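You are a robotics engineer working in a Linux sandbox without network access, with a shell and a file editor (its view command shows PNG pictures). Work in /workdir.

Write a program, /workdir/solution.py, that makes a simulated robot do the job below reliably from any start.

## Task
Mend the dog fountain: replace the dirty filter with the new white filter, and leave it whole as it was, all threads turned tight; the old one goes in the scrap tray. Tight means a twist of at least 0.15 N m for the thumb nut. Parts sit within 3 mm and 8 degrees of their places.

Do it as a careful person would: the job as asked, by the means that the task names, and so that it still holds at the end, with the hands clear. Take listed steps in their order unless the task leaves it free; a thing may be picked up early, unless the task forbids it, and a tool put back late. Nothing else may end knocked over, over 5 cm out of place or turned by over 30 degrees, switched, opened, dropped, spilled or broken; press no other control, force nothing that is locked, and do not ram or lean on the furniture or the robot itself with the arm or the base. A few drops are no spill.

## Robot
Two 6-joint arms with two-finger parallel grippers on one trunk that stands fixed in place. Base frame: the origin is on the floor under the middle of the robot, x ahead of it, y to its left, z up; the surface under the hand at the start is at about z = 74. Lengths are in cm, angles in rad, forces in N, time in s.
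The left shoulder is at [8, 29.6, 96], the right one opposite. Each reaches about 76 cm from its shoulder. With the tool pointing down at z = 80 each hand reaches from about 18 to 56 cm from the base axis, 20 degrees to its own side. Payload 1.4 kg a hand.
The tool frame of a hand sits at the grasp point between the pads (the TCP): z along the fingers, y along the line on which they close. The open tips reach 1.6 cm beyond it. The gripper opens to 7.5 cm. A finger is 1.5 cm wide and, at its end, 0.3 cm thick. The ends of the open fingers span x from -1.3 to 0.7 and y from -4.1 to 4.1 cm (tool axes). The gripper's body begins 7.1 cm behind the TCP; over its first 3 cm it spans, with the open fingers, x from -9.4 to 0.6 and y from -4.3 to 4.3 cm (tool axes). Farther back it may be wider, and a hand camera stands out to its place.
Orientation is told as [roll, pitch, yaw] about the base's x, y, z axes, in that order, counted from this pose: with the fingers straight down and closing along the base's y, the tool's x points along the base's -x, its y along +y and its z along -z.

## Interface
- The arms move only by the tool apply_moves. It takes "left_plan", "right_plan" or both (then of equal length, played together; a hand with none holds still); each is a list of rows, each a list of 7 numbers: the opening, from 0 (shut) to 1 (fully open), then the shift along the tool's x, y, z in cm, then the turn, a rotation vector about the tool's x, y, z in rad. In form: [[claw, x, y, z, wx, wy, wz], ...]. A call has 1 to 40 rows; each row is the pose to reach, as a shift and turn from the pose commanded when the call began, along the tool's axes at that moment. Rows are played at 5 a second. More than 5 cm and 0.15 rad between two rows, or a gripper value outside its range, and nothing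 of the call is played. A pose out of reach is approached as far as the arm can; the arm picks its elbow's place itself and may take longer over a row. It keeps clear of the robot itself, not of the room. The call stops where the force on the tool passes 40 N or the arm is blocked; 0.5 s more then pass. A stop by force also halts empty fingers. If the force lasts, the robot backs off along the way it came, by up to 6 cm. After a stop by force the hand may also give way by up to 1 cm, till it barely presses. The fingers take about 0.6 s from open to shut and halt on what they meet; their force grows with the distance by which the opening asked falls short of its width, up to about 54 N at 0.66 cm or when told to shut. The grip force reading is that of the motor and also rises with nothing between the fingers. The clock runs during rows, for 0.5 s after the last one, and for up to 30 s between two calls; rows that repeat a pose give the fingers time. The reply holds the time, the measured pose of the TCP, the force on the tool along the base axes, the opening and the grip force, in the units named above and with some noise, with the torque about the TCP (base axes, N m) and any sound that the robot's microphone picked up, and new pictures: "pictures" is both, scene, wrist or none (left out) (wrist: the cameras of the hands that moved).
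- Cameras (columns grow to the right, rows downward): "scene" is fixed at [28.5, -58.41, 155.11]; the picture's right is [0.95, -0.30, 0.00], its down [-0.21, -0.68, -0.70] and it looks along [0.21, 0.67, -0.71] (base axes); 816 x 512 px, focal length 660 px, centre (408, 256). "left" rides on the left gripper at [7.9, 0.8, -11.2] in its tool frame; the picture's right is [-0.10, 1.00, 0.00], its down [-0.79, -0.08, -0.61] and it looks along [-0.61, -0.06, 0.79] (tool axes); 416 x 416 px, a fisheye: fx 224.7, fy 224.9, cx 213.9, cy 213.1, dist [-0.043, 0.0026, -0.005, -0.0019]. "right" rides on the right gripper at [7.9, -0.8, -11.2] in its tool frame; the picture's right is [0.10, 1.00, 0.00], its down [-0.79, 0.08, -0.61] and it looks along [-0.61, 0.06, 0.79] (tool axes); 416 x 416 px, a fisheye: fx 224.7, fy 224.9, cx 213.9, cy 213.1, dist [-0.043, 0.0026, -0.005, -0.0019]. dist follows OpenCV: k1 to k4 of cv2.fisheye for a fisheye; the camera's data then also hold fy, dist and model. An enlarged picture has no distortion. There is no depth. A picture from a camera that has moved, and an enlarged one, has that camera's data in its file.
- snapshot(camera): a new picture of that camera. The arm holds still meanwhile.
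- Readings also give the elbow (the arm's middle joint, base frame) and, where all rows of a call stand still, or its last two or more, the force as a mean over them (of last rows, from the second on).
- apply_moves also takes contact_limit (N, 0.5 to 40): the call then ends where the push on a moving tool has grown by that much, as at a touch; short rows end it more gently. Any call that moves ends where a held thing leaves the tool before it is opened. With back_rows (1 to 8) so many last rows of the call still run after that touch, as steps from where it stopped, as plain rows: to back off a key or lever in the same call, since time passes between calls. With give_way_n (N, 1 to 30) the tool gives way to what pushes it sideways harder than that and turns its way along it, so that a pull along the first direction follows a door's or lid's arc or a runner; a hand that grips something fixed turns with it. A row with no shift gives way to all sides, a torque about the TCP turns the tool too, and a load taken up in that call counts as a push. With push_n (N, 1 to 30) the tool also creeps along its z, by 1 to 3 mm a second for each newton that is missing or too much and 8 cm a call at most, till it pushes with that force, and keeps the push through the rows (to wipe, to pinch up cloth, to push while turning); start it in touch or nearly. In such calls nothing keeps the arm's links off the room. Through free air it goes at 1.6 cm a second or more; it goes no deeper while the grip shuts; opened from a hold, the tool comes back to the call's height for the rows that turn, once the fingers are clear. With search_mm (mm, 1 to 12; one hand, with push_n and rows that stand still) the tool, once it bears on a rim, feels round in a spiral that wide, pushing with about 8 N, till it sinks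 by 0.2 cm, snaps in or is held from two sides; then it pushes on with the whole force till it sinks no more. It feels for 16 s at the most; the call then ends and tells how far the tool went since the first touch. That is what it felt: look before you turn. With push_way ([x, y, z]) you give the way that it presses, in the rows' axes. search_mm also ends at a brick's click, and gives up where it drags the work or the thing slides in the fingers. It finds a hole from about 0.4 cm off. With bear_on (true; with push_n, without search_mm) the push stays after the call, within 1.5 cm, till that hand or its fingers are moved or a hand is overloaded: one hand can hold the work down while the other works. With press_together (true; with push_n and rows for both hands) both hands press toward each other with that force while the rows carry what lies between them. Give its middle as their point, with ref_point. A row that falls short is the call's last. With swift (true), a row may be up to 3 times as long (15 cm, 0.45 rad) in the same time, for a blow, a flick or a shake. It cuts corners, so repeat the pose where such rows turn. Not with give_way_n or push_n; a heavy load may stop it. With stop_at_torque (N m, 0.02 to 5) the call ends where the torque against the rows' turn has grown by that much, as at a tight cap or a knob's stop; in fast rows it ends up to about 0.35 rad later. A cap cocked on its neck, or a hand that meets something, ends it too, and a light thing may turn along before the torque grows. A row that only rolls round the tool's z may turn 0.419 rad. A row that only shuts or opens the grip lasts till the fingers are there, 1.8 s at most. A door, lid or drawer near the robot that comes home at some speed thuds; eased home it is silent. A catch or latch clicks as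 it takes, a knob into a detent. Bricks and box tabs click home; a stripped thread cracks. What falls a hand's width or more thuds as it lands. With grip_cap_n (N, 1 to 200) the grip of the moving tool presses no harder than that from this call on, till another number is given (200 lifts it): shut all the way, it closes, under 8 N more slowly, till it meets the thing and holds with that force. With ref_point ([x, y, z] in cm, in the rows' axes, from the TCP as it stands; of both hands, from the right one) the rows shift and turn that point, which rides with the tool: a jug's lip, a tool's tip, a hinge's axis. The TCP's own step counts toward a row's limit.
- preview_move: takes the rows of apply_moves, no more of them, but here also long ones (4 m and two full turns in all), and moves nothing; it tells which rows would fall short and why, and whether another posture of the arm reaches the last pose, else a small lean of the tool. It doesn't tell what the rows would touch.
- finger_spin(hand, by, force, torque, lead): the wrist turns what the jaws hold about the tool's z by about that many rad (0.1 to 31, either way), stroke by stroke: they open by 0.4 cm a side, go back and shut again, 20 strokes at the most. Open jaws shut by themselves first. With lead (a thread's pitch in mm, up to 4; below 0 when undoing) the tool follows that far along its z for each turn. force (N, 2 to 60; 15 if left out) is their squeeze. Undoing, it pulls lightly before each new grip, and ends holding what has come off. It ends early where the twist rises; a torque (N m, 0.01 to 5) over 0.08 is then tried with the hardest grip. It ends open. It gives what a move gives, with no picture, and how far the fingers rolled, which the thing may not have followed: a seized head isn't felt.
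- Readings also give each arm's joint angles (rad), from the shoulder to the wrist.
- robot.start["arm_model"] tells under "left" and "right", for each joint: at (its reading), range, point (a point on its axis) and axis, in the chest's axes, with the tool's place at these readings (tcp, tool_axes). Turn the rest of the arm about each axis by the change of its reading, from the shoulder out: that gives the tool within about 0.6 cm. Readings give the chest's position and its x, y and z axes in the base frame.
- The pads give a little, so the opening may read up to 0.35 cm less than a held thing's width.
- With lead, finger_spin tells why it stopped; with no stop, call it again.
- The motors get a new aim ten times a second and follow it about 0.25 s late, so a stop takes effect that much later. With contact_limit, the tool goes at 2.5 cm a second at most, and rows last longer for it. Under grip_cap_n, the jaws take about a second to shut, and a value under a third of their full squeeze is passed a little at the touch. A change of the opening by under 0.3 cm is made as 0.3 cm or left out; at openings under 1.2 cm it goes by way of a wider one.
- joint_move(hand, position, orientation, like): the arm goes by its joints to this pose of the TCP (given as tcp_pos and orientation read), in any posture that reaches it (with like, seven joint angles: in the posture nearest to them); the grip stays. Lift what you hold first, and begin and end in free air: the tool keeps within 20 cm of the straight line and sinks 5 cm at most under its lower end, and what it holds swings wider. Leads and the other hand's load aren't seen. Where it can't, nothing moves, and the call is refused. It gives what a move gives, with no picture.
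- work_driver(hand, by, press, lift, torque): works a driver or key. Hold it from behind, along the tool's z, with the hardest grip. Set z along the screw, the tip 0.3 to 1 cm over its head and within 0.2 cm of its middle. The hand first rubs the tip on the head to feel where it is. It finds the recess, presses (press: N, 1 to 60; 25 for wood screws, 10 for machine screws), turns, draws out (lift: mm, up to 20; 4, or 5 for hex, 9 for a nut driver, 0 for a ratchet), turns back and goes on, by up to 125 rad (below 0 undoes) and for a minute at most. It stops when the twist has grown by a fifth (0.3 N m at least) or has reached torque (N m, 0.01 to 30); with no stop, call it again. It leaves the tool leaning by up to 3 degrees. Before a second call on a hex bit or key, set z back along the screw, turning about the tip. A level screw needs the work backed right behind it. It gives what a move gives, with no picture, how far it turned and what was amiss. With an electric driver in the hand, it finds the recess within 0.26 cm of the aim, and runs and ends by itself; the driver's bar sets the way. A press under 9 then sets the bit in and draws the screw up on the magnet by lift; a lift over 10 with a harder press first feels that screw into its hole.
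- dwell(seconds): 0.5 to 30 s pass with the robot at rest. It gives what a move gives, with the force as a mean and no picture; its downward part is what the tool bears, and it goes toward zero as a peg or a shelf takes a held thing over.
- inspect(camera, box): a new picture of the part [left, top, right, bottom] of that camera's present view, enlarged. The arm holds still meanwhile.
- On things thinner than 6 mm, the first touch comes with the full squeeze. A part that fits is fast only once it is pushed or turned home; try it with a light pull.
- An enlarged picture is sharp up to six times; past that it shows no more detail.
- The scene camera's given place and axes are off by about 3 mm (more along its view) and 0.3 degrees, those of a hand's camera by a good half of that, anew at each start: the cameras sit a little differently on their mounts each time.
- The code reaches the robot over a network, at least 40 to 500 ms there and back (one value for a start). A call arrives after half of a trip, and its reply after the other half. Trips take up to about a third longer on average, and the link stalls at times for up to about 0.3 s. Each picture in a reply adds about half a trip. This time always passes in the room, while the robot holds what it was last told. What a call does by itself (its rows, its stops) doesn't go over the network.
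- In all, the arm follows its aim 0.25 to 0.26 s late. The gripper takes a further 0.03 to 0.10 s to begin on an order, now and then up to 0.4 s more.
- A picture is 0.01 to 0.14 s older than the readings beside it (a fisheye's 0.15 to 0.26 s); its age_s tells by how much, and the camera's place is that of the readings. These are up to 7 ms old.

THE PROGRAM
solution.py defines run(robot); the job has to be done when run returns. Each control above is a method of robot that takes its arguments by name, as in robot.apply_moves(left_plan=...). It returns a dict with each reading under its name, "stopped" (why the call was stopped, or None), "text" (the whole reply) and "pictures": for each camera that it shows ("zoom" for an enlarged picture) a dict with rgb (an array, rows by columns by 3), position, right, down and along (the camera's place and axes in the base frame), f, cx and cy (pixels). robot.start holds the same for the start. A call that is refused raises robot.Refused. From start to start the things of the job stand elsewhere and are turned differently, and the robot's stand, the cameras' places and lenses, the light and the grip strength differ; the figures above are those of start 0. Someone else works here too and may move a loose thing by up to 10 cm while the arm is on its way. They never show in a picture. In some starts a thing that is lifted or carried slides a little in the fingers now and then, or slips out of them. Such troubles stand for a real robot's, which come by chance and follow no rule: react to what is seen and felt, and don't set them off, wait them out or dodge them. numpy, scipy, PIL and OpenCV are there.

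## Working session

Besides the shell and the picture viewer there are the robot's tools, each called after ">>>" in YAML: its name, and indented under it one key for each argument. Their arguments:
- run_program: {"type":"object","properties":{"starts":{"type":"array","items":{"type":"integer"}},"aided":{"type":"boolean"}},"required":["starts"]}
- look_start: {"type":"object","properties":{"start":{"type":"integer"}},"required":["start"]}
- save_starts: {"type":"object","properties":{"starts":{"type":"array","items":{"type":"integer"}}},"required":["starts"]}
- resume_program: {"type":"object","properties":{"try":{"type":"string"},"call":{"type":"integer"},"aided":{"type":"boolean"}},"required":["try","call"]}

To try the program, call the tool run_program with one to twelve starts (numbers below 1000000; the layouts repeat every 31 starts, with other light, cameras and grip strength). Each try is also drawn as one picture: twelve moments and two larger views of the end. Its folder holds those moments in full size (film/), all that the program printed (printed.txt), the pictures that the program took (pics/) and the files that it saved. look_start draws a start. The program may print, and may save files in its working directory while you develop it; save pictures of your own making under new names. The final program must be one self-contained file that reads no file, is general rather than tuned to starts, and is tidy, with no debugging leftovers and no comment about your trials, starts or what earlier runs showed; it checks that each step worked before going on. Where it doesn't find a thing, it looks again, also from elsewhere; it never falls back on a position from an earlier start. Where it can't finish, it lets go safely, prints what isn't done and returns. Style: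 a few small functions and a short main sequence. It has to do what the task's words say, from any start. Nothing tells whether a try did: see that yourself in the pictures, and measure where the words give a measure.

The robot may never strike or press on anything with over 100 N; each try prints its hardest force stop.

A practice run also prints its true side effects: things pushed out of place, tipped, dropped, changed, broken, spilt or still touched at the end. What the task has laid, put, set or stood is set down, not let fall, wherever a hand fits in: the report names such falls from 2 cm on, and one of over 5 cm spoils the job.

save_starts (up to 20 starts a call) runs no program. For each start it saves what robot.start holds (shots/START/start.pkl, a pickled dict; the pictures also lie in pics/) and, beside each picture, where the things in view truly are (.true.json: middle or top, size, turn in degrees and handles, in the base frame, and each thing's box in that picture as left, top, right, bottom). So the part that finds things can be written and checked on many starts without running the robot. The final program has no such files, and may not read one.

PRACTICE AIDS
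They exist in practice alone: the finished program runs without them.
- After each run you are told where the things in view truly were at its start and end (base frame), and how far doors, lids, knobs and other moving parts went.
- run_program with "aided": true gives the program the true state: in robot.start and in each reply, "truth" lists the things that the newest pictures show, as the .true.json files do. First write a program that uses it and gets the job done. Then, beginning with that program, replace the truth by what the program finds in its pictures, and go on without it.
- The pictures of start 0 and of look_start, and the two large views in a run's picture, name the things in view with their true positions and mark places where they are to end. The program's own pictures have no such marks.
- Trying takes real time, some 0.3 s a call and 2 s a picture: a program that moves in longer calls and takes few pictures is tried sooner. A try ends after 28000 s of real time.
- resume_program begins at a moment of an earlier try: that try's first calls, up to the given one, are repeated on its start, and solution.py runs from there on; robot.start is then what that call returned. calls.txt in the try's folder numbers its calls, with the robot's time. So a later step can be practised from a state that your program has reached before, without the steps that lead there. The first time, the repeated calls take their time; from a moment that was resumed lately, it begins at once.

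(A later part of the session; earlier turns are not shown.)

```bash
cd /workdir; ls; ls runs | tail -5; ls runs/018_start0; wc -l src/*.py runs/018_start0/log.txt; cat src/a_vision.py
```

```text
__pycache__
b.sh
pics
runs
shots
solution.py
src
start0
tmp
014_start0
015_start0
016_start0
017_start0
018_start0
calls.txt
film
film.png
log.txt
pics
printed.txt
solution.py
views.pkl
  248 src/a_vision.py
  186 src/b_arm.py
  237 src/c_job.py
   41 src/dev.py
   60 src/t1.py
   15 src/t2.py
   59 src/t3.py
   79 src/t4.py
   24 src/t5.py
  294 runs/018_start0/log.txt
 1243 total
"""Changes the filter of the dog fountain.

Every part of the fountain is round, so a part is modelled as a few rings about one axis and
is found by fitting those rings to the edges in a picture. The left hand does the work, leaning
outward for reach; the right hand holds the fountain down and serves the scrap tray.
Lengths are in cm, angles in rad, forces in N.
"""
from collections import namedtuple

import cv2
import numpy as np
from scipy.ndimage import map_coordinates
from scipy.optimize import least_squares
from scipy.spatial.transform import Rotation

UP = np.array([0.0, 0.0, 1.0])
TABLE = 74.0

# A ring's height counts from the part's foot; sign is +1 where the inside is the brighter side,
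# -1 where it is the darker one, 0 where it may be either; arc is the half that the camera sees.
Ring = namedtuple('Ring', 'radius height sign arc')
Part = namedtuple('Part', 'name radius height width grip_height seat shade rings')
Pose = namedtuple('Pose', 'foot axis')

SPOUT = Part('spout', 2.3, 3.05, 4.4, 3.0, 10.55, 'white',
             [Ring(2.3, 3.05, 0, 'far'), Ring(2.3, 2.85, 0, 'near'), Ring(0.19, 3.05, -1, 'all')])
TRAY = Part('drinking tray', 10.4, 3.5, 3.1, 3.15, 7.0, 'white', [Ring(10.4, 1.15, 1, 'all')])
NUT = Part('thumb nut', 1.75, 1.35, 3.3, 1.5, 6.6, 'blue',
           [Ring(1.68, 1.3, 1, 'far'), Ring(1.68, 0.0, 1, 'near')])
OLD_FILTER = Part('dirty filter', 2.4, 3.0, 4.6, 2.3, 3.6, 'red',
                  [Ring(2.4, 2.85, 1, 'near'), Ring(0.9, 3.0, -1, 'all')])
NEW_FILTER = Part('white filter', 2.4, 3.0, 4.6, 2.3, 3.6, 'white',
                  [Ring(2.4, 3.0, 1, 'far'), Ring(2.4, 2.85, 1, 'near'), Ring(0.9, 3.0, -1, 'all')])
TUB = Part('tub', 10.0, 12.6, 20.0, 0.0, 0.0, 'blue', [Ring(10.0, 7.8, 1, 'all')])
HOLE_RADIUS, HOLE_HEIGHT, HOLE_COUNT = 8.18, 0.2, 36


class Trouble(Exception):
    """A step did not work."""


def unit(v):
    return v / np.linalg.norm(v, axis=-1, keepdims=True)


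def turn(rotvec):
    return Rotation.from_rotvec(rotvec).as_matrix()


def circle(axis, angles):
    """Unit vectors round an axis."""
    first = unit(np.cross([0.0, 1.0, 0.0], axis))
    return np.cos(angles)[:, None] * first + np.sin(angles)[:, None] * np.cross(axis, first)


def leaning(slope):
    return unit(np.array([slope[0], slope[1], 1.0]))


class View:
    """A picture with the place and the axes of its camera."""

    def __init__(self, picture, position=None, axes=None):
        self.rgb = picture['rgb'].astype(np.float32)
        self.position = np.array(picture['position'] if position is None else position, float)
        self.axes = np.array([picture[k] for k in ('right', 'down', 'along')] if axes is None else axes, float)
        self.focal = np.array([picture['f'], picture.get('fy', picture['f'])])
        self.centre = np.array([picture['cx'], picture['cy']]) - 0.5
        self.dist = picture.get('dist')

    def bend(self, angle):
        return 1 + sum(k * angle ** (2 * i + 2) for i, k in enumerate(self.dist))

    def project(self, points):
        c = (points - self.position) @ self.axes.T
        if self.dist is None:
            scale = 1 / np.maximum(c[..., 2], 1e-3)
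        else:
            off = np.hypot(c[..., 0], c[..., 1]) + 1e-9
            angle = np.minimum(np.arctan2(off, c[..., 2]), 1.4)
            scale = angle * self.bend(angle) / off
        return c[..., :2] * scale[..., None] * self.focal + self.centre

    def rays(self, pixels):
        xy = (pixels - self.centre) / self.focal
        off = np.linalg.norm(xy, axis=-1, keepdims=True) + 1e-9
        angle = np.arctan(off)
        for _ in range(0 if self.dist is None else 8):
            angle = off / self.bend(angle)
        return np.concatenate([xy / off * np.sin(angle), np.cos(angle)], -1) @ self.axes

    def on_plane(self, pixels, point, normal=UP):
        rays = self.rays(pixels)
        return self.position + rays * ((point - self.position) @ normal / np.minimum(rays @ normal, -1e-3))[..., None]

    def shade(self, kind):
        """The brightness or colour, on a logarithmic scale, that sets a kind of part off best."""
        red, green, blue = np.moveaxis(np.log(cv2.GaussianBlur(self.rgb, (0, 0), 0.7) + 25), 2, 0)
        return {'white': np.minimum(red, blue), 'red': red, 'blue': blue - red}[kind]

    def ring_points(self, ring, pose, count):
        """Points of the visible arc of a ring, as their outward directions."""
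        outward = circle(pose.axis, np.linspace(0, 2 * np.pi, count, endpoint=False))
        sight = self.position - pose.foot
        facing = outward @ unit(sight - pose.axis * (sight @ pose.axis))
        return outward[{'all': facing > -2, 'near': facing > 0.3, 'far': facing < 0.1}[ring.arc]]


def sample(image, pixels):
    return map_coordinates(image, [pixels[..., 1], pixels[..., 0]], order=1, cval=np.nan)


def search(view, part, foot, span, step):
    """The foot, within span of a guess and at its height, whose rings show the best contrast."""
    offsets = np.arange(-span, span + 1e-6, step)
    feet = foot + np.stack(np.meshgrid(offsets, offsets, [0.0]), -1).reshape(-1, 3)
    image, scores = view.shade(part.shade), []
    for ring in part.rings:
        outward = view.ring_points(ring, Pose(foot, UP), 24)
        gap = min(max(step, 0.2), 0.7 * ring.radius)
        inner, outer = (sample(image, view.project(feet[:, None] + ring.height * UP + r * outward))
                        for r in (ring.radius - gap, ring.radius + gap))
        contrast = np.nan_to_num(inner - outer)
        scores.append(np.clip(contrast * ring.sign if ring.sign else abs(contrast), -0.4, 0.4) / 0.4)
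    score = np.hstack(scores).mean(1)
    return feet[score.argmax()], score.max()


def ring_edges(view, image, part, pose, reach):
    """For points of the part's rings: the point, and the nearest strong edge across the ring."""
    found, total = [], 0
    for ring in part.rings:
        outward = view.ring_points(ring, pose, 120 if ring.radius > 0.5 else 24)
        points = pose.foot + ring.height * pose.axis + ring.radius * outward
        pixels = view.project(points)
        across = unit(view.project(points + 0.01 * np.cross(pose.axis, outward)) - pixels)[:, ::-1] * [1, -1]
        across *= np.sign(((view.project(points + 0.01 * outward) - pixels) * across).sum(1))[:, None]
        scale = view.focal[0] / np.linalg.norm(pose.foot - view.position)
        length = max(2.0, min(reach, ring.radius) * scale)
        steps = np.arange(-length, length + 0.5, 0.5)
        line = pixels[:, None] + steps[:, None] * across[:, None]
        fall = np.nan_to_num(sample(image, line - across[:, None]) - sample(image, line + across[:, None]))
        fall = fall * ring.sign if ring.sign else abs(fall)
        best = (fall * np.exp(-(steps / length) ** 2)).argmax(1).clip(1, len(steps) - 2)
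        low, mid, high = (fall[np.arange(len(best)), best + k] for k in (-1, 0, 1))
        shift = steps[best] + 0.25 * np.clip((high - low) / np.maximum(2 * mid - low - high, 1e-6), -1, 1)
        keep = mid > 0.04
        total += np.isfinite(sample(image, pixels)).sum()
        rows = np.column_stack([outward * ring.radius, np.full(len(best), ring.height), across,
                                pixels + shift[:, None] * across])
        found.append(rows[keep])
    return np.vstack(found), max(total, 1)


def fit_rings(view, part, guess, reach=0.5, tilt=1e-3):
    """Refines a pose by the edges of its rings; gives it with the share of the rings that fit."""
    image, pose = view.shade(part.shade), guess
    start = np.r_[guess.foot, guess.axis[:2] / guess.axis[2]]
    x, scale = start, view.focal[0] / np.linalg.norm(guess.foot - view.position)
    for length in (reach, 0.6 * reach, 0.2, 0.12, 0.08):
        edges, total = ring_edges(view, image, part, pose, length)
        if len(edges) < 12:
            return guess, 0.0
        former, soft = pose.axis, max(0.6, 0.25 * length * scale)

        def misfit(x):
            axis = leaning(x[3:])
            points = x[:3] + edges[:, :3] @ turn(np.cross(former, axis)).T + edges[:, 3:4] * axis
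            error = ((view.project(points) - edges[:, 6:8]) * edges[:, 4:6]).sum(1) / soft
            error = np.sign(error) * np.sqrt(np.log1p(error ** 2))
            return np.r_[error, (x - start) / [0.5, 0.5, 0.3, tilt, tilt]]

        result = least_squares(misfit, x, x_scale=[1, 1, 1, 0.1, 0.1], max_nfev=25)
        x = result.x
        pose = Pose(x[:3], leaning(x[3:]))
    return pose, (abs(result.fun[:-5]) < 1.1).sum() / total


def dark_dots(view, size):
    """The middles of the small dark spots on a bright ground."""
    grey = view.rgb.mean(2)
    kernel = cv2.getStructuringElement(cv2.MORPH_ELLIPSE, (size, size))
    ground = cv2.morphologyEx(grey, cv2.MORPH_CLOSE, kernel)
    depth = (ground - grey) / (ground + 20)
    _, labels, stats, _ = cv2.connectedComponentsWithStats((depth > 0.22).astype(np.uint8))
    dots = []
    for label, (x, y, w, h, area) in enumerate(stats[1:], 1):
        if area >= max(2, 0.5 * w * h) and max(w, h) < min(size, 3 * min(w, h) + 2):
            rows, cols = np.nonzero(labels[y:y + h, x:x + w] == label)
            weight = depth[rows + y, cols + x] - 0.2
            dots.append([x + cols @ weight / weight.sum(), y + rows @ weight / weight.sum()])
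    return np.array(dots).reshape(-1, 2)


def fit_holes(view, guess, span=2.0):
    """The pose of the drinking tray from its ring of holes, or None."""
    scale = view.focal[0] / np.linalg.norm(guess.foot - view.position)
    dots = dark_dots(view, 2 * int(0.5 * scale + 2) + 1)
    offsets = np.arange(-span, span + 1e-6, 0.25)
    grid = np.stack(np.meshgrid(offsets, offsets, [0.0]), -1).reshape(-1, 3)
    trials = []
    for rise in np.arange(-1.5, 1.6, 0.5):
        middle = guess.foot + (HOLE_HEIGHT + rise) * guess.axis
        gap = np.linalg.norm(view.on_plane(dots, middle, guess.axis) - (middle + grid)[:, None], axis=2) - HOLE_RADIUS
        votes = np.exp(-(gap / 0.3) ** 2).sum(1)
        trials.append((votes.max(), middle + grid[votes.argmax()], abs(gap[votes.argmax()]) < 0.9))
    _, middle, near = max(trials, key=lambda trial: trial[0])
    if near.sum() < 10:
        return None
    dots = dots[near]

    def spokes(x):
        return view.on_plane(dots, x[:3], leaning(x[3:5])) - x[:3]

    def holes(x):
        angles = x[5] + np.arange(HOLE_COUNT) * 2 * np.pi / HOLE_COUNT
        return view.project(x[:3] + HOLE_RADIUS * circle(leaning(x[3:5]), angles))

    start = np.r_[middle, guess.axis[:2] / guess.axis[2]]
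    x = least_squares(lambda x: np.r_[np.linalg.norm(spokes(x), axis=1) - HOLE_RADIUS, 0.3 * (x - start)[3:]],
                      start, loss='cauchy', f_scale=0.1).x
    east, north = circle(leaning(x[3:]), np.array([0, np.pi / 2])) @ spokes(x).T
    x = np.r_[x, np.angle(np.exp(1j * HOLE_COUNT * np.arctan2(north, east)).sum()) / HOLE_COUNT]
    for soft in (2.0, 1.0, 0.4):
        match = np.linalg.norm(dots[:, None] - holes(x), axis=2).argmin(1)
        x = least_squares(lambda x: (holes(x)[match] - dots).ravel(), x, loss='cauchy', f_scale=soft).x
    good = (np.linalg.norm(holes(x)[match] - dots, axis=1) < 0.8).sum()
    if good < max(10, 0.6 * len(dots)):
        return None
    axis = leaning(x[3:5])
    return Pose(x[:3] - HOLE_HEIGHT * axis, axis)


def fingertip(red, pixel, zoom=6, half=16):
    """The pixel of a dark fingertip that points up in the picture, near a guess, or None."""
    warp = np.array([[zoom, 0, zoom * (half - pixel[0])], [0, zoom, zoom * (half - pixel[1])]])
    patch = cv2.warpAffine(red, warp, (2 * half * zoom, 2 * half * zoom), flags=cv2.INTER_CUBIC)
    dark, light = np.percentile(patch[-4 * zoom:], 10), np.median(patch[:8 * zoom])
    _, labels, stats, _ = cv2.connectedComponentsWithStats((patch < (dark + light) / 2).astype(np.uint8))
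    if light < 1.6 * dark + 10 or len(stats) < 2:
        return None
    finger = 1 + stats[1:, cv2.CC_STAT_AREA].argmax()
    top = stats[finger, cv2.CC_STAT_TOP]
    cols = np.nonzero(labels[top:top + 3 * zoom] == finger)[1]
    if top < 4 * zoom or np.ptp(cols) > 7 * zoom:
        return None
    return pixel + np.array([cols.mean(), top]) / zoom - half
```

```bash
cd /workdir; cat src/b_arm.py
```

```text
FINGERS_DOWN = np.diag([-1.0, 1.0, -1.0])
PINCH = np.array([0.0, 0.0, 0.9])
TIP_MARKS = np.array([[0.55, -3.85, 1.55], [0.55, 3.85, 1.55]])
FULL_OPENING = 7.5
LEAN = np.radians(25)
CARRY = TABLE + 17.5


class Arm:
    """One arm, whose readings are corrected by what its camera has seen.

    Its place is the point between the fingertips where a part is pinched.
    """

    def __init__(self, robot, hand, readings):
        self.robot, self.hand, self.readings = robot, hand, readings
        self.base = np.array(robot.start['arm_model'][hand]['point'][0][:2])
        self.claw, self.skew, self.rise = 1.0, np.zeros(3), 0.0
        self.sent = self.read('tcp_pos'), self.read_axes
        self.picture = robot.start['pictures'][hand]
        self.mount = (np.array(self.picture['position']) - self.read('tcp_pos')) @ self.read_axes
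        self.camera_axes = View(self.picture).axes @ self.read_axes

    def read(self, name):
        return np.array(self.readings[f'{self.hand}_{name}'])

    def call(self, control, **arguments):
        reply = getattr(self.robot, control)(**arguments)
        self.readings.update(reply)
        return reply

    def bearing(self, point):
        return np.arctan2(point[1] - self.base[1], point[0] - self.base[0])

    def distance(self, point):
        return np.linalg.norm(point[..., :2] - self.base, axis=-1)

    def outward(self, point):
        return unit((point - np.r_[self.base, 0.0]) * [1, 1, 0])

    def reach(self, lean):
        """How far from its base the hand gets at the carrying height."""
        return 43.3 + 27 * (lean + self.skew[1])

    def lean_for(self, point, least=LEAN):
        return least + max(0.0, (self.distance(point) - self.reach(least)) / 27)

    def facing(self, point, lean=LEAN, swing=0.0):
        """Tool axes that lean outward, from the arm's base toward a point."""
        return Rotation.from_euler('xyz', [0, -lean, self.bearing(point) + swing]).as_matrix() @ FINGERS_DOWN

    def correction(self, point):
        """The turn from the hand's read axes to its true ones; it is fixed in the arm's plane."""
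        return turn(turn(self.bearing(point) * UP) @ self.skew)

    def true_pose(self, tcp, axes):
        axes = self.correction(tcp) @ axes
        return tcp + self.rise * UP + axes @ PINCH, axes

    @property
    def read_axes(self):
        return Rotation.from_euler('xyz', self.read('orientation')).as_matrix() @ FINGERS_DOWN

    @property
    def place(self):
        return self.true_pose(self.read('tcp_pos'), self.read_axes)[0]

    @property
    def axes(self):
        return self.true_pose(self.read('tcp_pos'), self.read_axes)[1]

    @property
    def aim(self):
        """The place and the axes last asked for; friction keeps the hand a little off them."""
        return self.true_pose(*self.sent)

    @property
    def push(self):
        return self.read('ft_force')[2]

    def view_of(self, picture):
        axes = View(picture).axes @ self.correction(self.read('tcp_pos')).T
        return View(picture, self.place + self.axes @ (self.mount - PINCH), axes)

    def look(self, point=None, radius=4.0):
        """The hand camera's whole view, or the part of it about a point, enlarged."""
        self.call('dwell', seconds=0.5)
        if point is None:
            return self.view_of(self.call('snapshot', camera=self.hand)['pictures'][self.hand])
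        whole = self.view_of(self.picture)
        whole.axes = self.camera_axes @ self.axes.T
        half = np.clip(radius * whole.focal[0] / np.linalg.norm(point - whole.position), 35, 130)
        middle = np.clip(whole.project(point), half, whole.rgb.shape[0] - half)
        box = [int(v) for v in np.r_[middle - half, middle + half]]
        return self.view_of(self.call('inspect', camera=self.hand, box=box)['pictures']['zoom'])

    def calibrate_mount(self, views):
        """Places the camera on the hand by where it sees the open fingertips."""
        view = View(self.picture, self.mount, self.camera_axes)
        reds = [np.ascontiguousarray(v.rgb[..., 0]) for v in [view, *views]]
        tips = []
        for guess in view.project(TIP_MARKS):
            seen = [tip for tip in (fingertip(red, guess) for red in reds) if tip is not None]
            if not seen:
                return False
            tips.append(np.median(seen, axis=0))
        across = [np.eye(3) - np.outer(ray, ray) for ray in view.rays(np.array(tips))]
        self.mount = np.linalg.solve(sum(across), sum(a @ mark for a, mark in zip(across, TIP_MARKS)))
        return True

    def calibrate_lean(self, tub):
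        """Takes up the errors of the readings, so that the tub, as seen, stands upright on the table."""
        fix = np.cross(tub.axis, UP)
        offset = tub.foot - self.place
        self.skew = self.skew + turn(-self.bearing(self.place) * UP) @ fix
        foot = self.place + turn(fix) @ offset
        self.rise += TABLE - foot[2]
        return np.r_[foot[:2], TABLE]

    def play(self, steps, **options):
        """Plays (claw, place, axes) steps."""
        (tcp, axes), rows = self.sent, []
        for claw, place, true_axes in steps:
            target = place - true_axes @ PINCH - self.rise * UP
            target_axes = self.correction(target).T @ true_axes
            rotvec = Rotation.from_matrix(axes.T @ target_axes).as_rotvec()
            rows.append([float(v) for v in (claw, *(target - tcp) @ axes, *rotvec)])
        reply = self.call('apply_moves', **{f'{self.hand}_plan': rows}, **options)
        self.claw = claw
        self.sent = (self.read('tcp_pos'), self.read_axes) if reply['stopped'] else (target, target_axes)
        if 'passed its limit' in reply['text']:
            raise Trouble(f'the {self.hand} hand ran into something')
        return reply

    def glide(self, place, axes=None, pace=2.5):
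        """One straight move that starts and ends gently."""
        start, first = self.aim
        rotvec = Rotation.from_matrix((first if axes is None else axes) @ first.T).as_rotvec()
        rows = 1.5 * max(np.linalg.norm(place - start) / pace, np.linalg.norm(rotvec) / 0.13)
        shares = np.linspace(0, 1, int(min(rows, 38)) + 2)[1:]
        shares = [*(shares ** 2 * (3 - 2 * shares)), 1.0]
        return self.play([(self.claw, start + s * (place - start), turn(s * rotvec) @ first) for s in shares])

    def corrected(self, place):
        """The aim that brings the hand to a place near by, against the joints' friction."""
        return place + np.clip(self.aim[0] - place + 0.5 * (place - self.place), -0.7, 0.7)

    def move(self, place, axes=None, within=1.0):
        self.glide(place, axes)
        for _ in range(6):
            if np.linalg.norm(place - self.place) < within:
                break
            self.glide(self.corrected(place))

    def lift(self):
        if self.aim[0][2] < CARRY - 0.5:
            self.glide(np.r_[self.aim[0][:2], CARRY], pace=1.5)

    def travel(self, place, axes, within=1.0):
        """Goes to a place by way of the carrying height."""
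        self.lift()
        if place[2] < CARRY - 1:
            self.glide(np.r_[place[:2], CARRY], axes)
        self.move(place, axes, within)

    def lower(self, place, force=7.0, step=0.3):
        """Sinks straight to a place; tells whether something bore against the hand on the way."""
        for _ in range(60):
            height = self.place[2]
            if height < place[2] + 0.08:
                return False
            self.glide(np.r_[self.corrected(place)[:2], self.aim[0][2] - min(step, height - place[2])])
            if self.push > force:
                return True
        return True

    def set_claw(self, opening):
        return self.play([(min(1.0, opening / FULL_OPENING), *self.aim)] * 2)

    def roll(self, angle, step=0.4, **options):
        """Turns the hand about its own axis; a positive angle is clockwise from above."""
        place, axes = self.aim
        angles = np.linspace(0, angle, int(abs(angle) / step) + 2)[1:]
        return self.play([(self.claw, place, axes @ turn(a * UP)) for a in [*angles, angle]], **options)
```

```bash
cd /workdir; cat src/c_job.py src/dev.py src/t5.py
```

```text
def find(view, part, guess, span, tilt=1e-3):
    """The pose of a part that stands within span of a guess, or None."""
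    if part is TRAY:
        return fit_holes(view, Pose(search(view, part, guess, span, 0.5)[0] if span > 2 else guess, UP))
    foot, _ = search(view, part, guess, span, max(0.1, span / 30))
    pose, quality = fit_rings(view, part, Pose(foot, UP), tilt=tilt)
    return pose if quality > 0.35 else None


def see_fountain(arm, guess, covered):
    """Where the tub stands, seen by its rim or by the tray that covers it."""
    for span in (2, 12):
        view = arm.look()
        pose = find(view, TRAY, guess + TRAY.seat * UP, span) if covered else find(view, TUB, guess, span, 0.05)
        if pose:
            return arm.calibrate_lean(Pose(pose.foot - covered * TRAY.seat * pose.axis, pose.axis))
    raise Trouble('the fountain is not to be seen')


def see_part(arm, part, guess, span=1.5):
    view = arm.look() if part is TRAY else arm.look(guess + part.height / 2 * UP, part.radius + span + 0.5)
    return find(view, part, guess, span)


def holds(arm, part):
    return abs(arm.read('grip_width') - part.width) < 0.5


def grip(arm, part, foot, axes):
    """Takes a part from above and notes how it sits in the hand."""
    arm.set_claw(part.width + 1.6)
    arm.move(foot + (part.height + 1.6) * UP, axes, 0.25)
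    if part is NUT:
        arm.lower(foot + 0.3 * UP, step=0.25)
        arm.move(np.r_[foot[:2], arm.place[2] + 0.3], within=0.15)
    else:
        arm.lower(foot + part.grip_height * UP, step=0.5)
    arm.set_claw(0)
    if not holds(arm, part):
        raise Trouble(f'the {part.name} was not caught')
    arm.held = Pose((foot - arm.place) @ arm.axes, UP @ arm.axes)


def held_pose(arm):
    return Pose(arm.place + arm.axes @ arm.held.foot, arm.axes @ arm.held.axis)


def pick(arm, part, guess, lean=LEAN):
    """Picks a part up from the table."""
    arm.set_claw(part.width + 1.6)
    axes = arm.facing(guess, lean)
    arm.travel(guess + 12 * UP, axes)
    pose = find(arm.look(), part, guess, 3)
    if pose:
        arm.move(pose.foot + (part.height + 3) * UP, axes, 0.5)
        pose = see_part(arm, part, pose.foot)
    if not pose:
        raise Trouble(f'the {part.name} is not to be seen')
    grip(arm, part, pose.foot, axes)
    arm.lift()


def touch_force(part):
    return 4.0 if part is TRAY else 6.5


def release(arm, part):
    arm.glide(arm.aim[0] + 0.2 * UP)
    arm.set_claw(part.width + 1.6)


def put(arm, part, foot, lean=LEAN):
    """Sets the held part down."""
    place = foot + (arm.place - held_pose(arm).foot)[2] * UP
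    arm.travel(place + 1.3 * UP, arm.facing(foot, lean))
    if not holds(arm, part):
        raise Trouble(f'the {part.name} slipped from the hand')
    if not arm.lower(place - 1.5 * UP, touch_force(part)):
        raise Trouble(f'the {part.name} did not come down on anything')
    release(arm, part)
    arm.lift()


def take_off(bench, part):
    """Lifts a loose part off the riser."""
    arm = bench.left
    arm.set_claw(part.width + 1.6)
    arm.travel(np.r_[bench.tub[:2], CARRY], arm.facing(bench.tub))
    bench.tub = see_fountain(arm, bench.tub, part in (SPOUT, TRAY))
    grip(arm, part, bench.tub + (part.seat + (0.8 if part is NUT else 0)) * UP, arm.facing(bench.tub))
    arm.glide(np.r_[arm.aim[0][:2], CARRY], pace=0.8)
    if not holds(arm, part):
        raise Trouble(f'the {part.name} slipped from the hand')


def put_on(bench, part):
    """Threads the held part over the riser and lowers it as far as it goes."""
    arm = bench.left
    axes = arm.facing(bench.tub)
    arm.travel(np.r_[bench.tub[:2], CARRY - 0.5], axes, 0.4)
    if part is not TRAY:
        bench.tub = see_fountain(arm, bench.tub, part is SPOUT)
    held = held_pose(arm)
    see_held(arm, part)
    offset = bench.tub + arm.place - held.foot
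    arm.move(offset + (TUB.height + 0.7) * UP, axes, 0.15)
    if arm.lower(offset + (TUB.height - 1.0) * UP, touch_force(part), 0.25) and part is not SPOUT:
        raise Trouble(f'the {part.name} does not go over the riser')
    if part is not SPOUT:
        arm.glide(np.r_[arm.aim[0][:2], offset[2] + part.seat + 1.8], pace=0.6)
    arm.lower(offset + (part.seat - 1.0) * UP, 25 if part is SPOUT else touch_force(part), 0.25)
    log('SEAT', part.name, arm.place[2] - offset[2] - part.seat)


def see_held(arm, part):
    held = held_pose(arm)
    view = arm.look() if part is TRAY else arm.look(held.foot + part.height / 2 * UP, part.radius + 1.5)
    view.held = held
    seen = fit_holes(view, held) if part is TRAY else fit_rings(view, part, held, tilt=0.1)
    log('HELD', part.name, held, seen)


def slide_fountain(bench, foot):
    """Slides the whole fountain over the table by its spout."""
    arm = bench.left
    arm.set_claw(SPOUT.width + 1.6)
    arm.travel(np.r_[bench.tub[:2], CARRY], arm.facing(bench.tub))
    bench.tub = see_fountain(arm, bench.tub, True)
    grip(arm, SPOUT, bench.tub + SPOUT.seat * UP, arm.facing(bench.tub))
    arm.glide(np.r_[foot[:2], arm.aim[0][2] + 0.15], pace=0.6)
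    arm.set_claw(SPOUT.width + 1.6)
    arm.lift()
    bench.tub = see_fountain(arm, foot, True)


def rest(arm):
    place = np.r_[arm.base + [24, 0.15 * -arm.base[1]], CARRY + 7]
    arm.travel(place, arm.facing(place), 3)


def hold_tray_down(bench):
    """Presses the right hand's shut fingers on the drinking tray."""
    arm, inward = bench.right, -bench.right.outward(bench.tub)
    axes = arm.facing(bench.tub, arm.lean_for(bench.tub + 7 * inward, np.radians(50))) @ turn(np.pi / 2 * UP)
    arm.travel(bench.tub + 17 * inward + 18 * UP, axes)
    views = [arm.look()]
    arm.move(bench.tub + 12 * inward + 15 * UP)
    arm.calibrate_mount([*views, arm.look()])
    spot = see_fountain(arm, bench.tub, True) + 5.5 * inward
    arm.set_claw(0)
    arm.move(spot + 10.5 * UP, axes, 0.4)
    if not arm.lower(spot + 7 * UP, 10, 0.5):
        raise Trouble('the right hand did not meet the tray')


def pull_spout(bench):
    arm = bench.left
    hold_tray_down(bench)
    bench.tub = see_fountain(arm, bench.tub, True)
    grip(arm, SPOUT, bench.tub + SPOUT.seat * UP, arm.facing(bench.tub))
    if not any('pop' in arm.glide(arm.aim[0] + 0.3 * UP)['text'] for _ in range(10)):
        raise Trouble('the spout does not come off')
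    arm.lift()
    bench.right.glide(bench.right.place + 6 * UP - 4 * bench.right.outward(bench.tub))
    rest(bench.right)


def straddle_nut(bench):
    """Brings the open left hand upright round the nut."""
    arm = bench.left
    arm.set_claw(NUT.width + 1.1)
    arm.travel(bench.tub + 11.5 * UP, arm.facing(bench.tub))
    for _ in range(2):
        arm.move(bench.tub + 10.3 * UP, arm.facing(bench.tub, 0.0), 0.3)
        bench.tub = see_fountain(arm, bench.tub, False)
    arm.move(bench.tub + 10 * UP, arm.facing(bench.tub, 0.0), 0.15)
    arm.lower(bench.tub + 6.6 * UP, step=0.25)
    log('TOUCH', arm.place)
    arm.move(np.r_[bench.tub[:2], arm.place[2] + 0.35], within=0.12)


def leave_nut(bench):
    arm = bench.left
    arm.move(bench.tub + 11 * UP)
    arm.move(bench.tub + 11.5 * UP, arm.facing(bench.tub))


STROKE = 2.8


def unscrew_nut(bench):
    arm = bench.left
    straddle_nut(bench)
    arm.roll(STROKE / 2)
    for stroke in range(25):
        arm.set_claw(0)
        arm.roll(-STROKE)
        free = False
        if stroke >= 6:
            start = arm.aim[0]
            free = all(arm.glide(start + k * 0.25 * UP) and arm.push > -5.5 for k in range(1, 6))
            arm.look(arm.place); log(tr('tub', 'nut', 'old'))
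            arm.glide(start)
        arm.set_claw(NUT.width + 1.1)
        arm.roll(STROKE / (2 if free else 1))
        arm.look(arm.place); log(tr('tub', 'nut', 'old'))
        if free:
            return leave_nut(bench)
    raise Trouble('the thumb nut does not come off')


def tighten_nut(bench):
    arm = bench.left
    straddle_nut(bench)
    middle = arm.aim
    for stroke in range(20):
        arm.move(*middle) if arm.aim[1][:, 0] @ middle[1][:, 0] > 2 else None
        angle = Rotation.from_matrix(middle[1].T @ arm.aim[1]).as_rotvec()[2]
        arm.roll(-STROKE / 2 - angle)
        arm.set_claw(0)
        reply = arm.roll(STROKE, 0.2, stop_at_torque=0.12)
        arm.look(arm.place); log(tr('tub', 'nut', 'old', 'new'))
        if reply['stopped']:
            break
        arm.set_claw(NUT.width + 1.1)
    arm.lower(arm.place - UP, 15)
    for k in range(12):
        arm.roll(0.04)
        arm.look(arm.place); log(tr('tub', 'nut', 'old', 'new'))
        if arm.read('torque')[2] > 0.5:
            break
    arm.glide(np.r_[arm.aim[0][:2], middle[0][2]])
    arm.set_claw(NUT.width + 1.1)
    arm.roll(-Rotation.from_matrix(middle[1].T @ arm.aim[1]).as_rotvec()[2])
    leave_nut(bench)

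# ---------------- development harness ----------------
import builtins, pickle
np.set_printoptions(precision=2,suppress=True,linewidth=220)
_log=open('log.txt','w')
def log(*a): builtins.print(*a,file=_log,flush=True)
def print(*a): builtins.print(*a); log('PRINT',*a)
TRUTH={}
_n=[0]
_SHORT={'fountain tub':'tub','white filter':'new','dirty filter':'old','thumb nut':'nut','steel drinking tray':'tray','fountain spout':'spout'}
def tr(*names):
    return ' | '.join('%s %s z%.1f y%d t%d'%(n,TRUTH[n]['centre'][:2],TRUTH[n]['foot_top_z'][0],TRUTH[n]['yaw'],TRUTH[n]['tilt']) for n in names if n in TRUTH)
def note_truth(r):
    for t in r.get('truth') or []: TRUTH[_SHORT.get(t['name'],t['name'])]=t
_call=Arm.call
def _logged(self,control,**k):
    r=_call(self,control,**k); _n[0]+=1; note_truth(r)
    import sys
    f=sys._getframe(1); st=[]
    while f and f.f_code.co_name!='run' and len(st)<7: st.append(f.f_code.co_name); f=f.f_back
    st=[s for s in st[::-1] if s not in ('play','glide','<listcomp>','<lambda>')]
    if control not in ('snapshot','inspect','dwell'):
        extra=[l for l in r['text'].split('\n') if not l.startswith(('time','left_','right_','chest','stops so far','stopped in','left joints allow','right joints allow'))]
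        e=np.degrees(Rotation.from_matrix(self.axes@FINGERS_DOWN).as_euler('xyz')).round(1)
        log('  #%d t%.0f'%(_n[0],r['time']),self.hand[0],'/'.join(st[-3:]),self.place,e,'F',self.read('ft_force'),'Tz',self.read('torque')[2],'w',self.read('grip_width'),(r['stopped'] or '')[:150],extra or '')
    return r
Arm.call=_logged
VIEWS=[]
_look=Arm.look
def _look2(self,*a,**k):
    v=_look(self,*a,**k); v.n=_n[0]; v.hand=(self.hand,self.place,self.axes); v.truth=dict(TRUTH); VIEWS.append(v); return v
Arm.look=_look2
def dump():
    pickle.dump([dict(v.__dict__,rgb=v.rgb.astype(np.uint8)) for v in VIEWS],open('views.pkl','wb'))
def overlay(view,part,pose,tag):
    im=cv2.resize(view.rgb.astype(np.uint8)[:,:,::-1],None,fx=2,fy=2,interpolation=cv2.INTER_CUBIC)
    for ring in part.rings:
        o=view.ring_points(ring,pose,60 if ring.radius>0.5 else 8)
        for u in view.project(pose.foot+ring.height*pose.axis+ring.radius*o): cv2.circle(im,(int((2*u[0]+0.5)*16),int((2*u[1]+0.5)*16)),16,(0,0,255),-1,cv2.LINE_AA,4)
    cv2.imwrite('o%03d_%s.jpg'%(getattr(view,'n',0),tag),im)
def tz(n): t=TRUTH[n]; return np.array([*t['centre'][:2],t['foot_top_z'][0]])
class Bench: pass
def run(robot):
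    try: go(robot)
    finally: dump()
def go(robot):
    note_truth(robot.start)
    rd=dict(robot.start); b=Bench(); L=b.left=Arm(robot,'left',rd); R=b.right=Arm(robot,'right',rd)
    c=tz('tub'); ax=L.facing(c); u=L.outward(c); new=tz('new'); scrap=np.array(TRUTH['scrap']['top'])
    L.move(c-8*u+23*UP,ax); views=[L.look()]
    L.move(c+18.5*UP,ax); L.calibrate_mount(views+[L.look()])
    home=b.tub=see_fountain(L,c,True)
    if L.distance(home)>L.reach(0)+2.5: slide_fountain(b,np.r_[L.base,TABLE]+(L.reach(0)+2)*u)
    c=b.tub; v=np.array([-u[1],u[0],0]); park={SPOUT.name:c-14*u+11*v,TRAY.name:c+24*v+4*u,NUT.name:c-16*u-1*v,OLD_FILTER.name:c-11*u-14*v}
    pull_spout(b); put(L,SPOUT,park[SPOUT.name])
    take_off(b,TRAY); put(L,TRAY,park[TRAY.name])
    unscrew_nut(b); take_off(b,NUT); see_held(L,NUT); put(L,NUT,park[NUT.name])
    take_off(b,OLD_FILTER); see_held(L,OLD_FILTER); put(L,OLD_FILTER,park[OLD_FILTER.name]); rest(L)
    lean=R.lean_for(scrap); pick(R,OLD_FILTER,park[OLD_FILTER.name],lean); put(R,OLD_FILTER,scrap,lean); R.look(); rest(R)
    pick(L,NEW_FILTER,new); put_on(b,NEW_FILTER); release(L,NEW_FILTER)
    pick(L,NUT,park[NUT.name]); put_on(b,NUT); release(L,NUT); tighten_nut(b)
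    L.lift(); b.tub=see_fountain(L,b.tub,False)
    pick(L,TRAY,park[TRAY.name]); put_on(b,TRAY); release(L,TRAY)
    pick(L,SPOUT,park[SPOUT.name]); put_on(b,SPOUT); release(L,SPOUT); L.lift()
    slide_fountain(b,home); rest(L)
```

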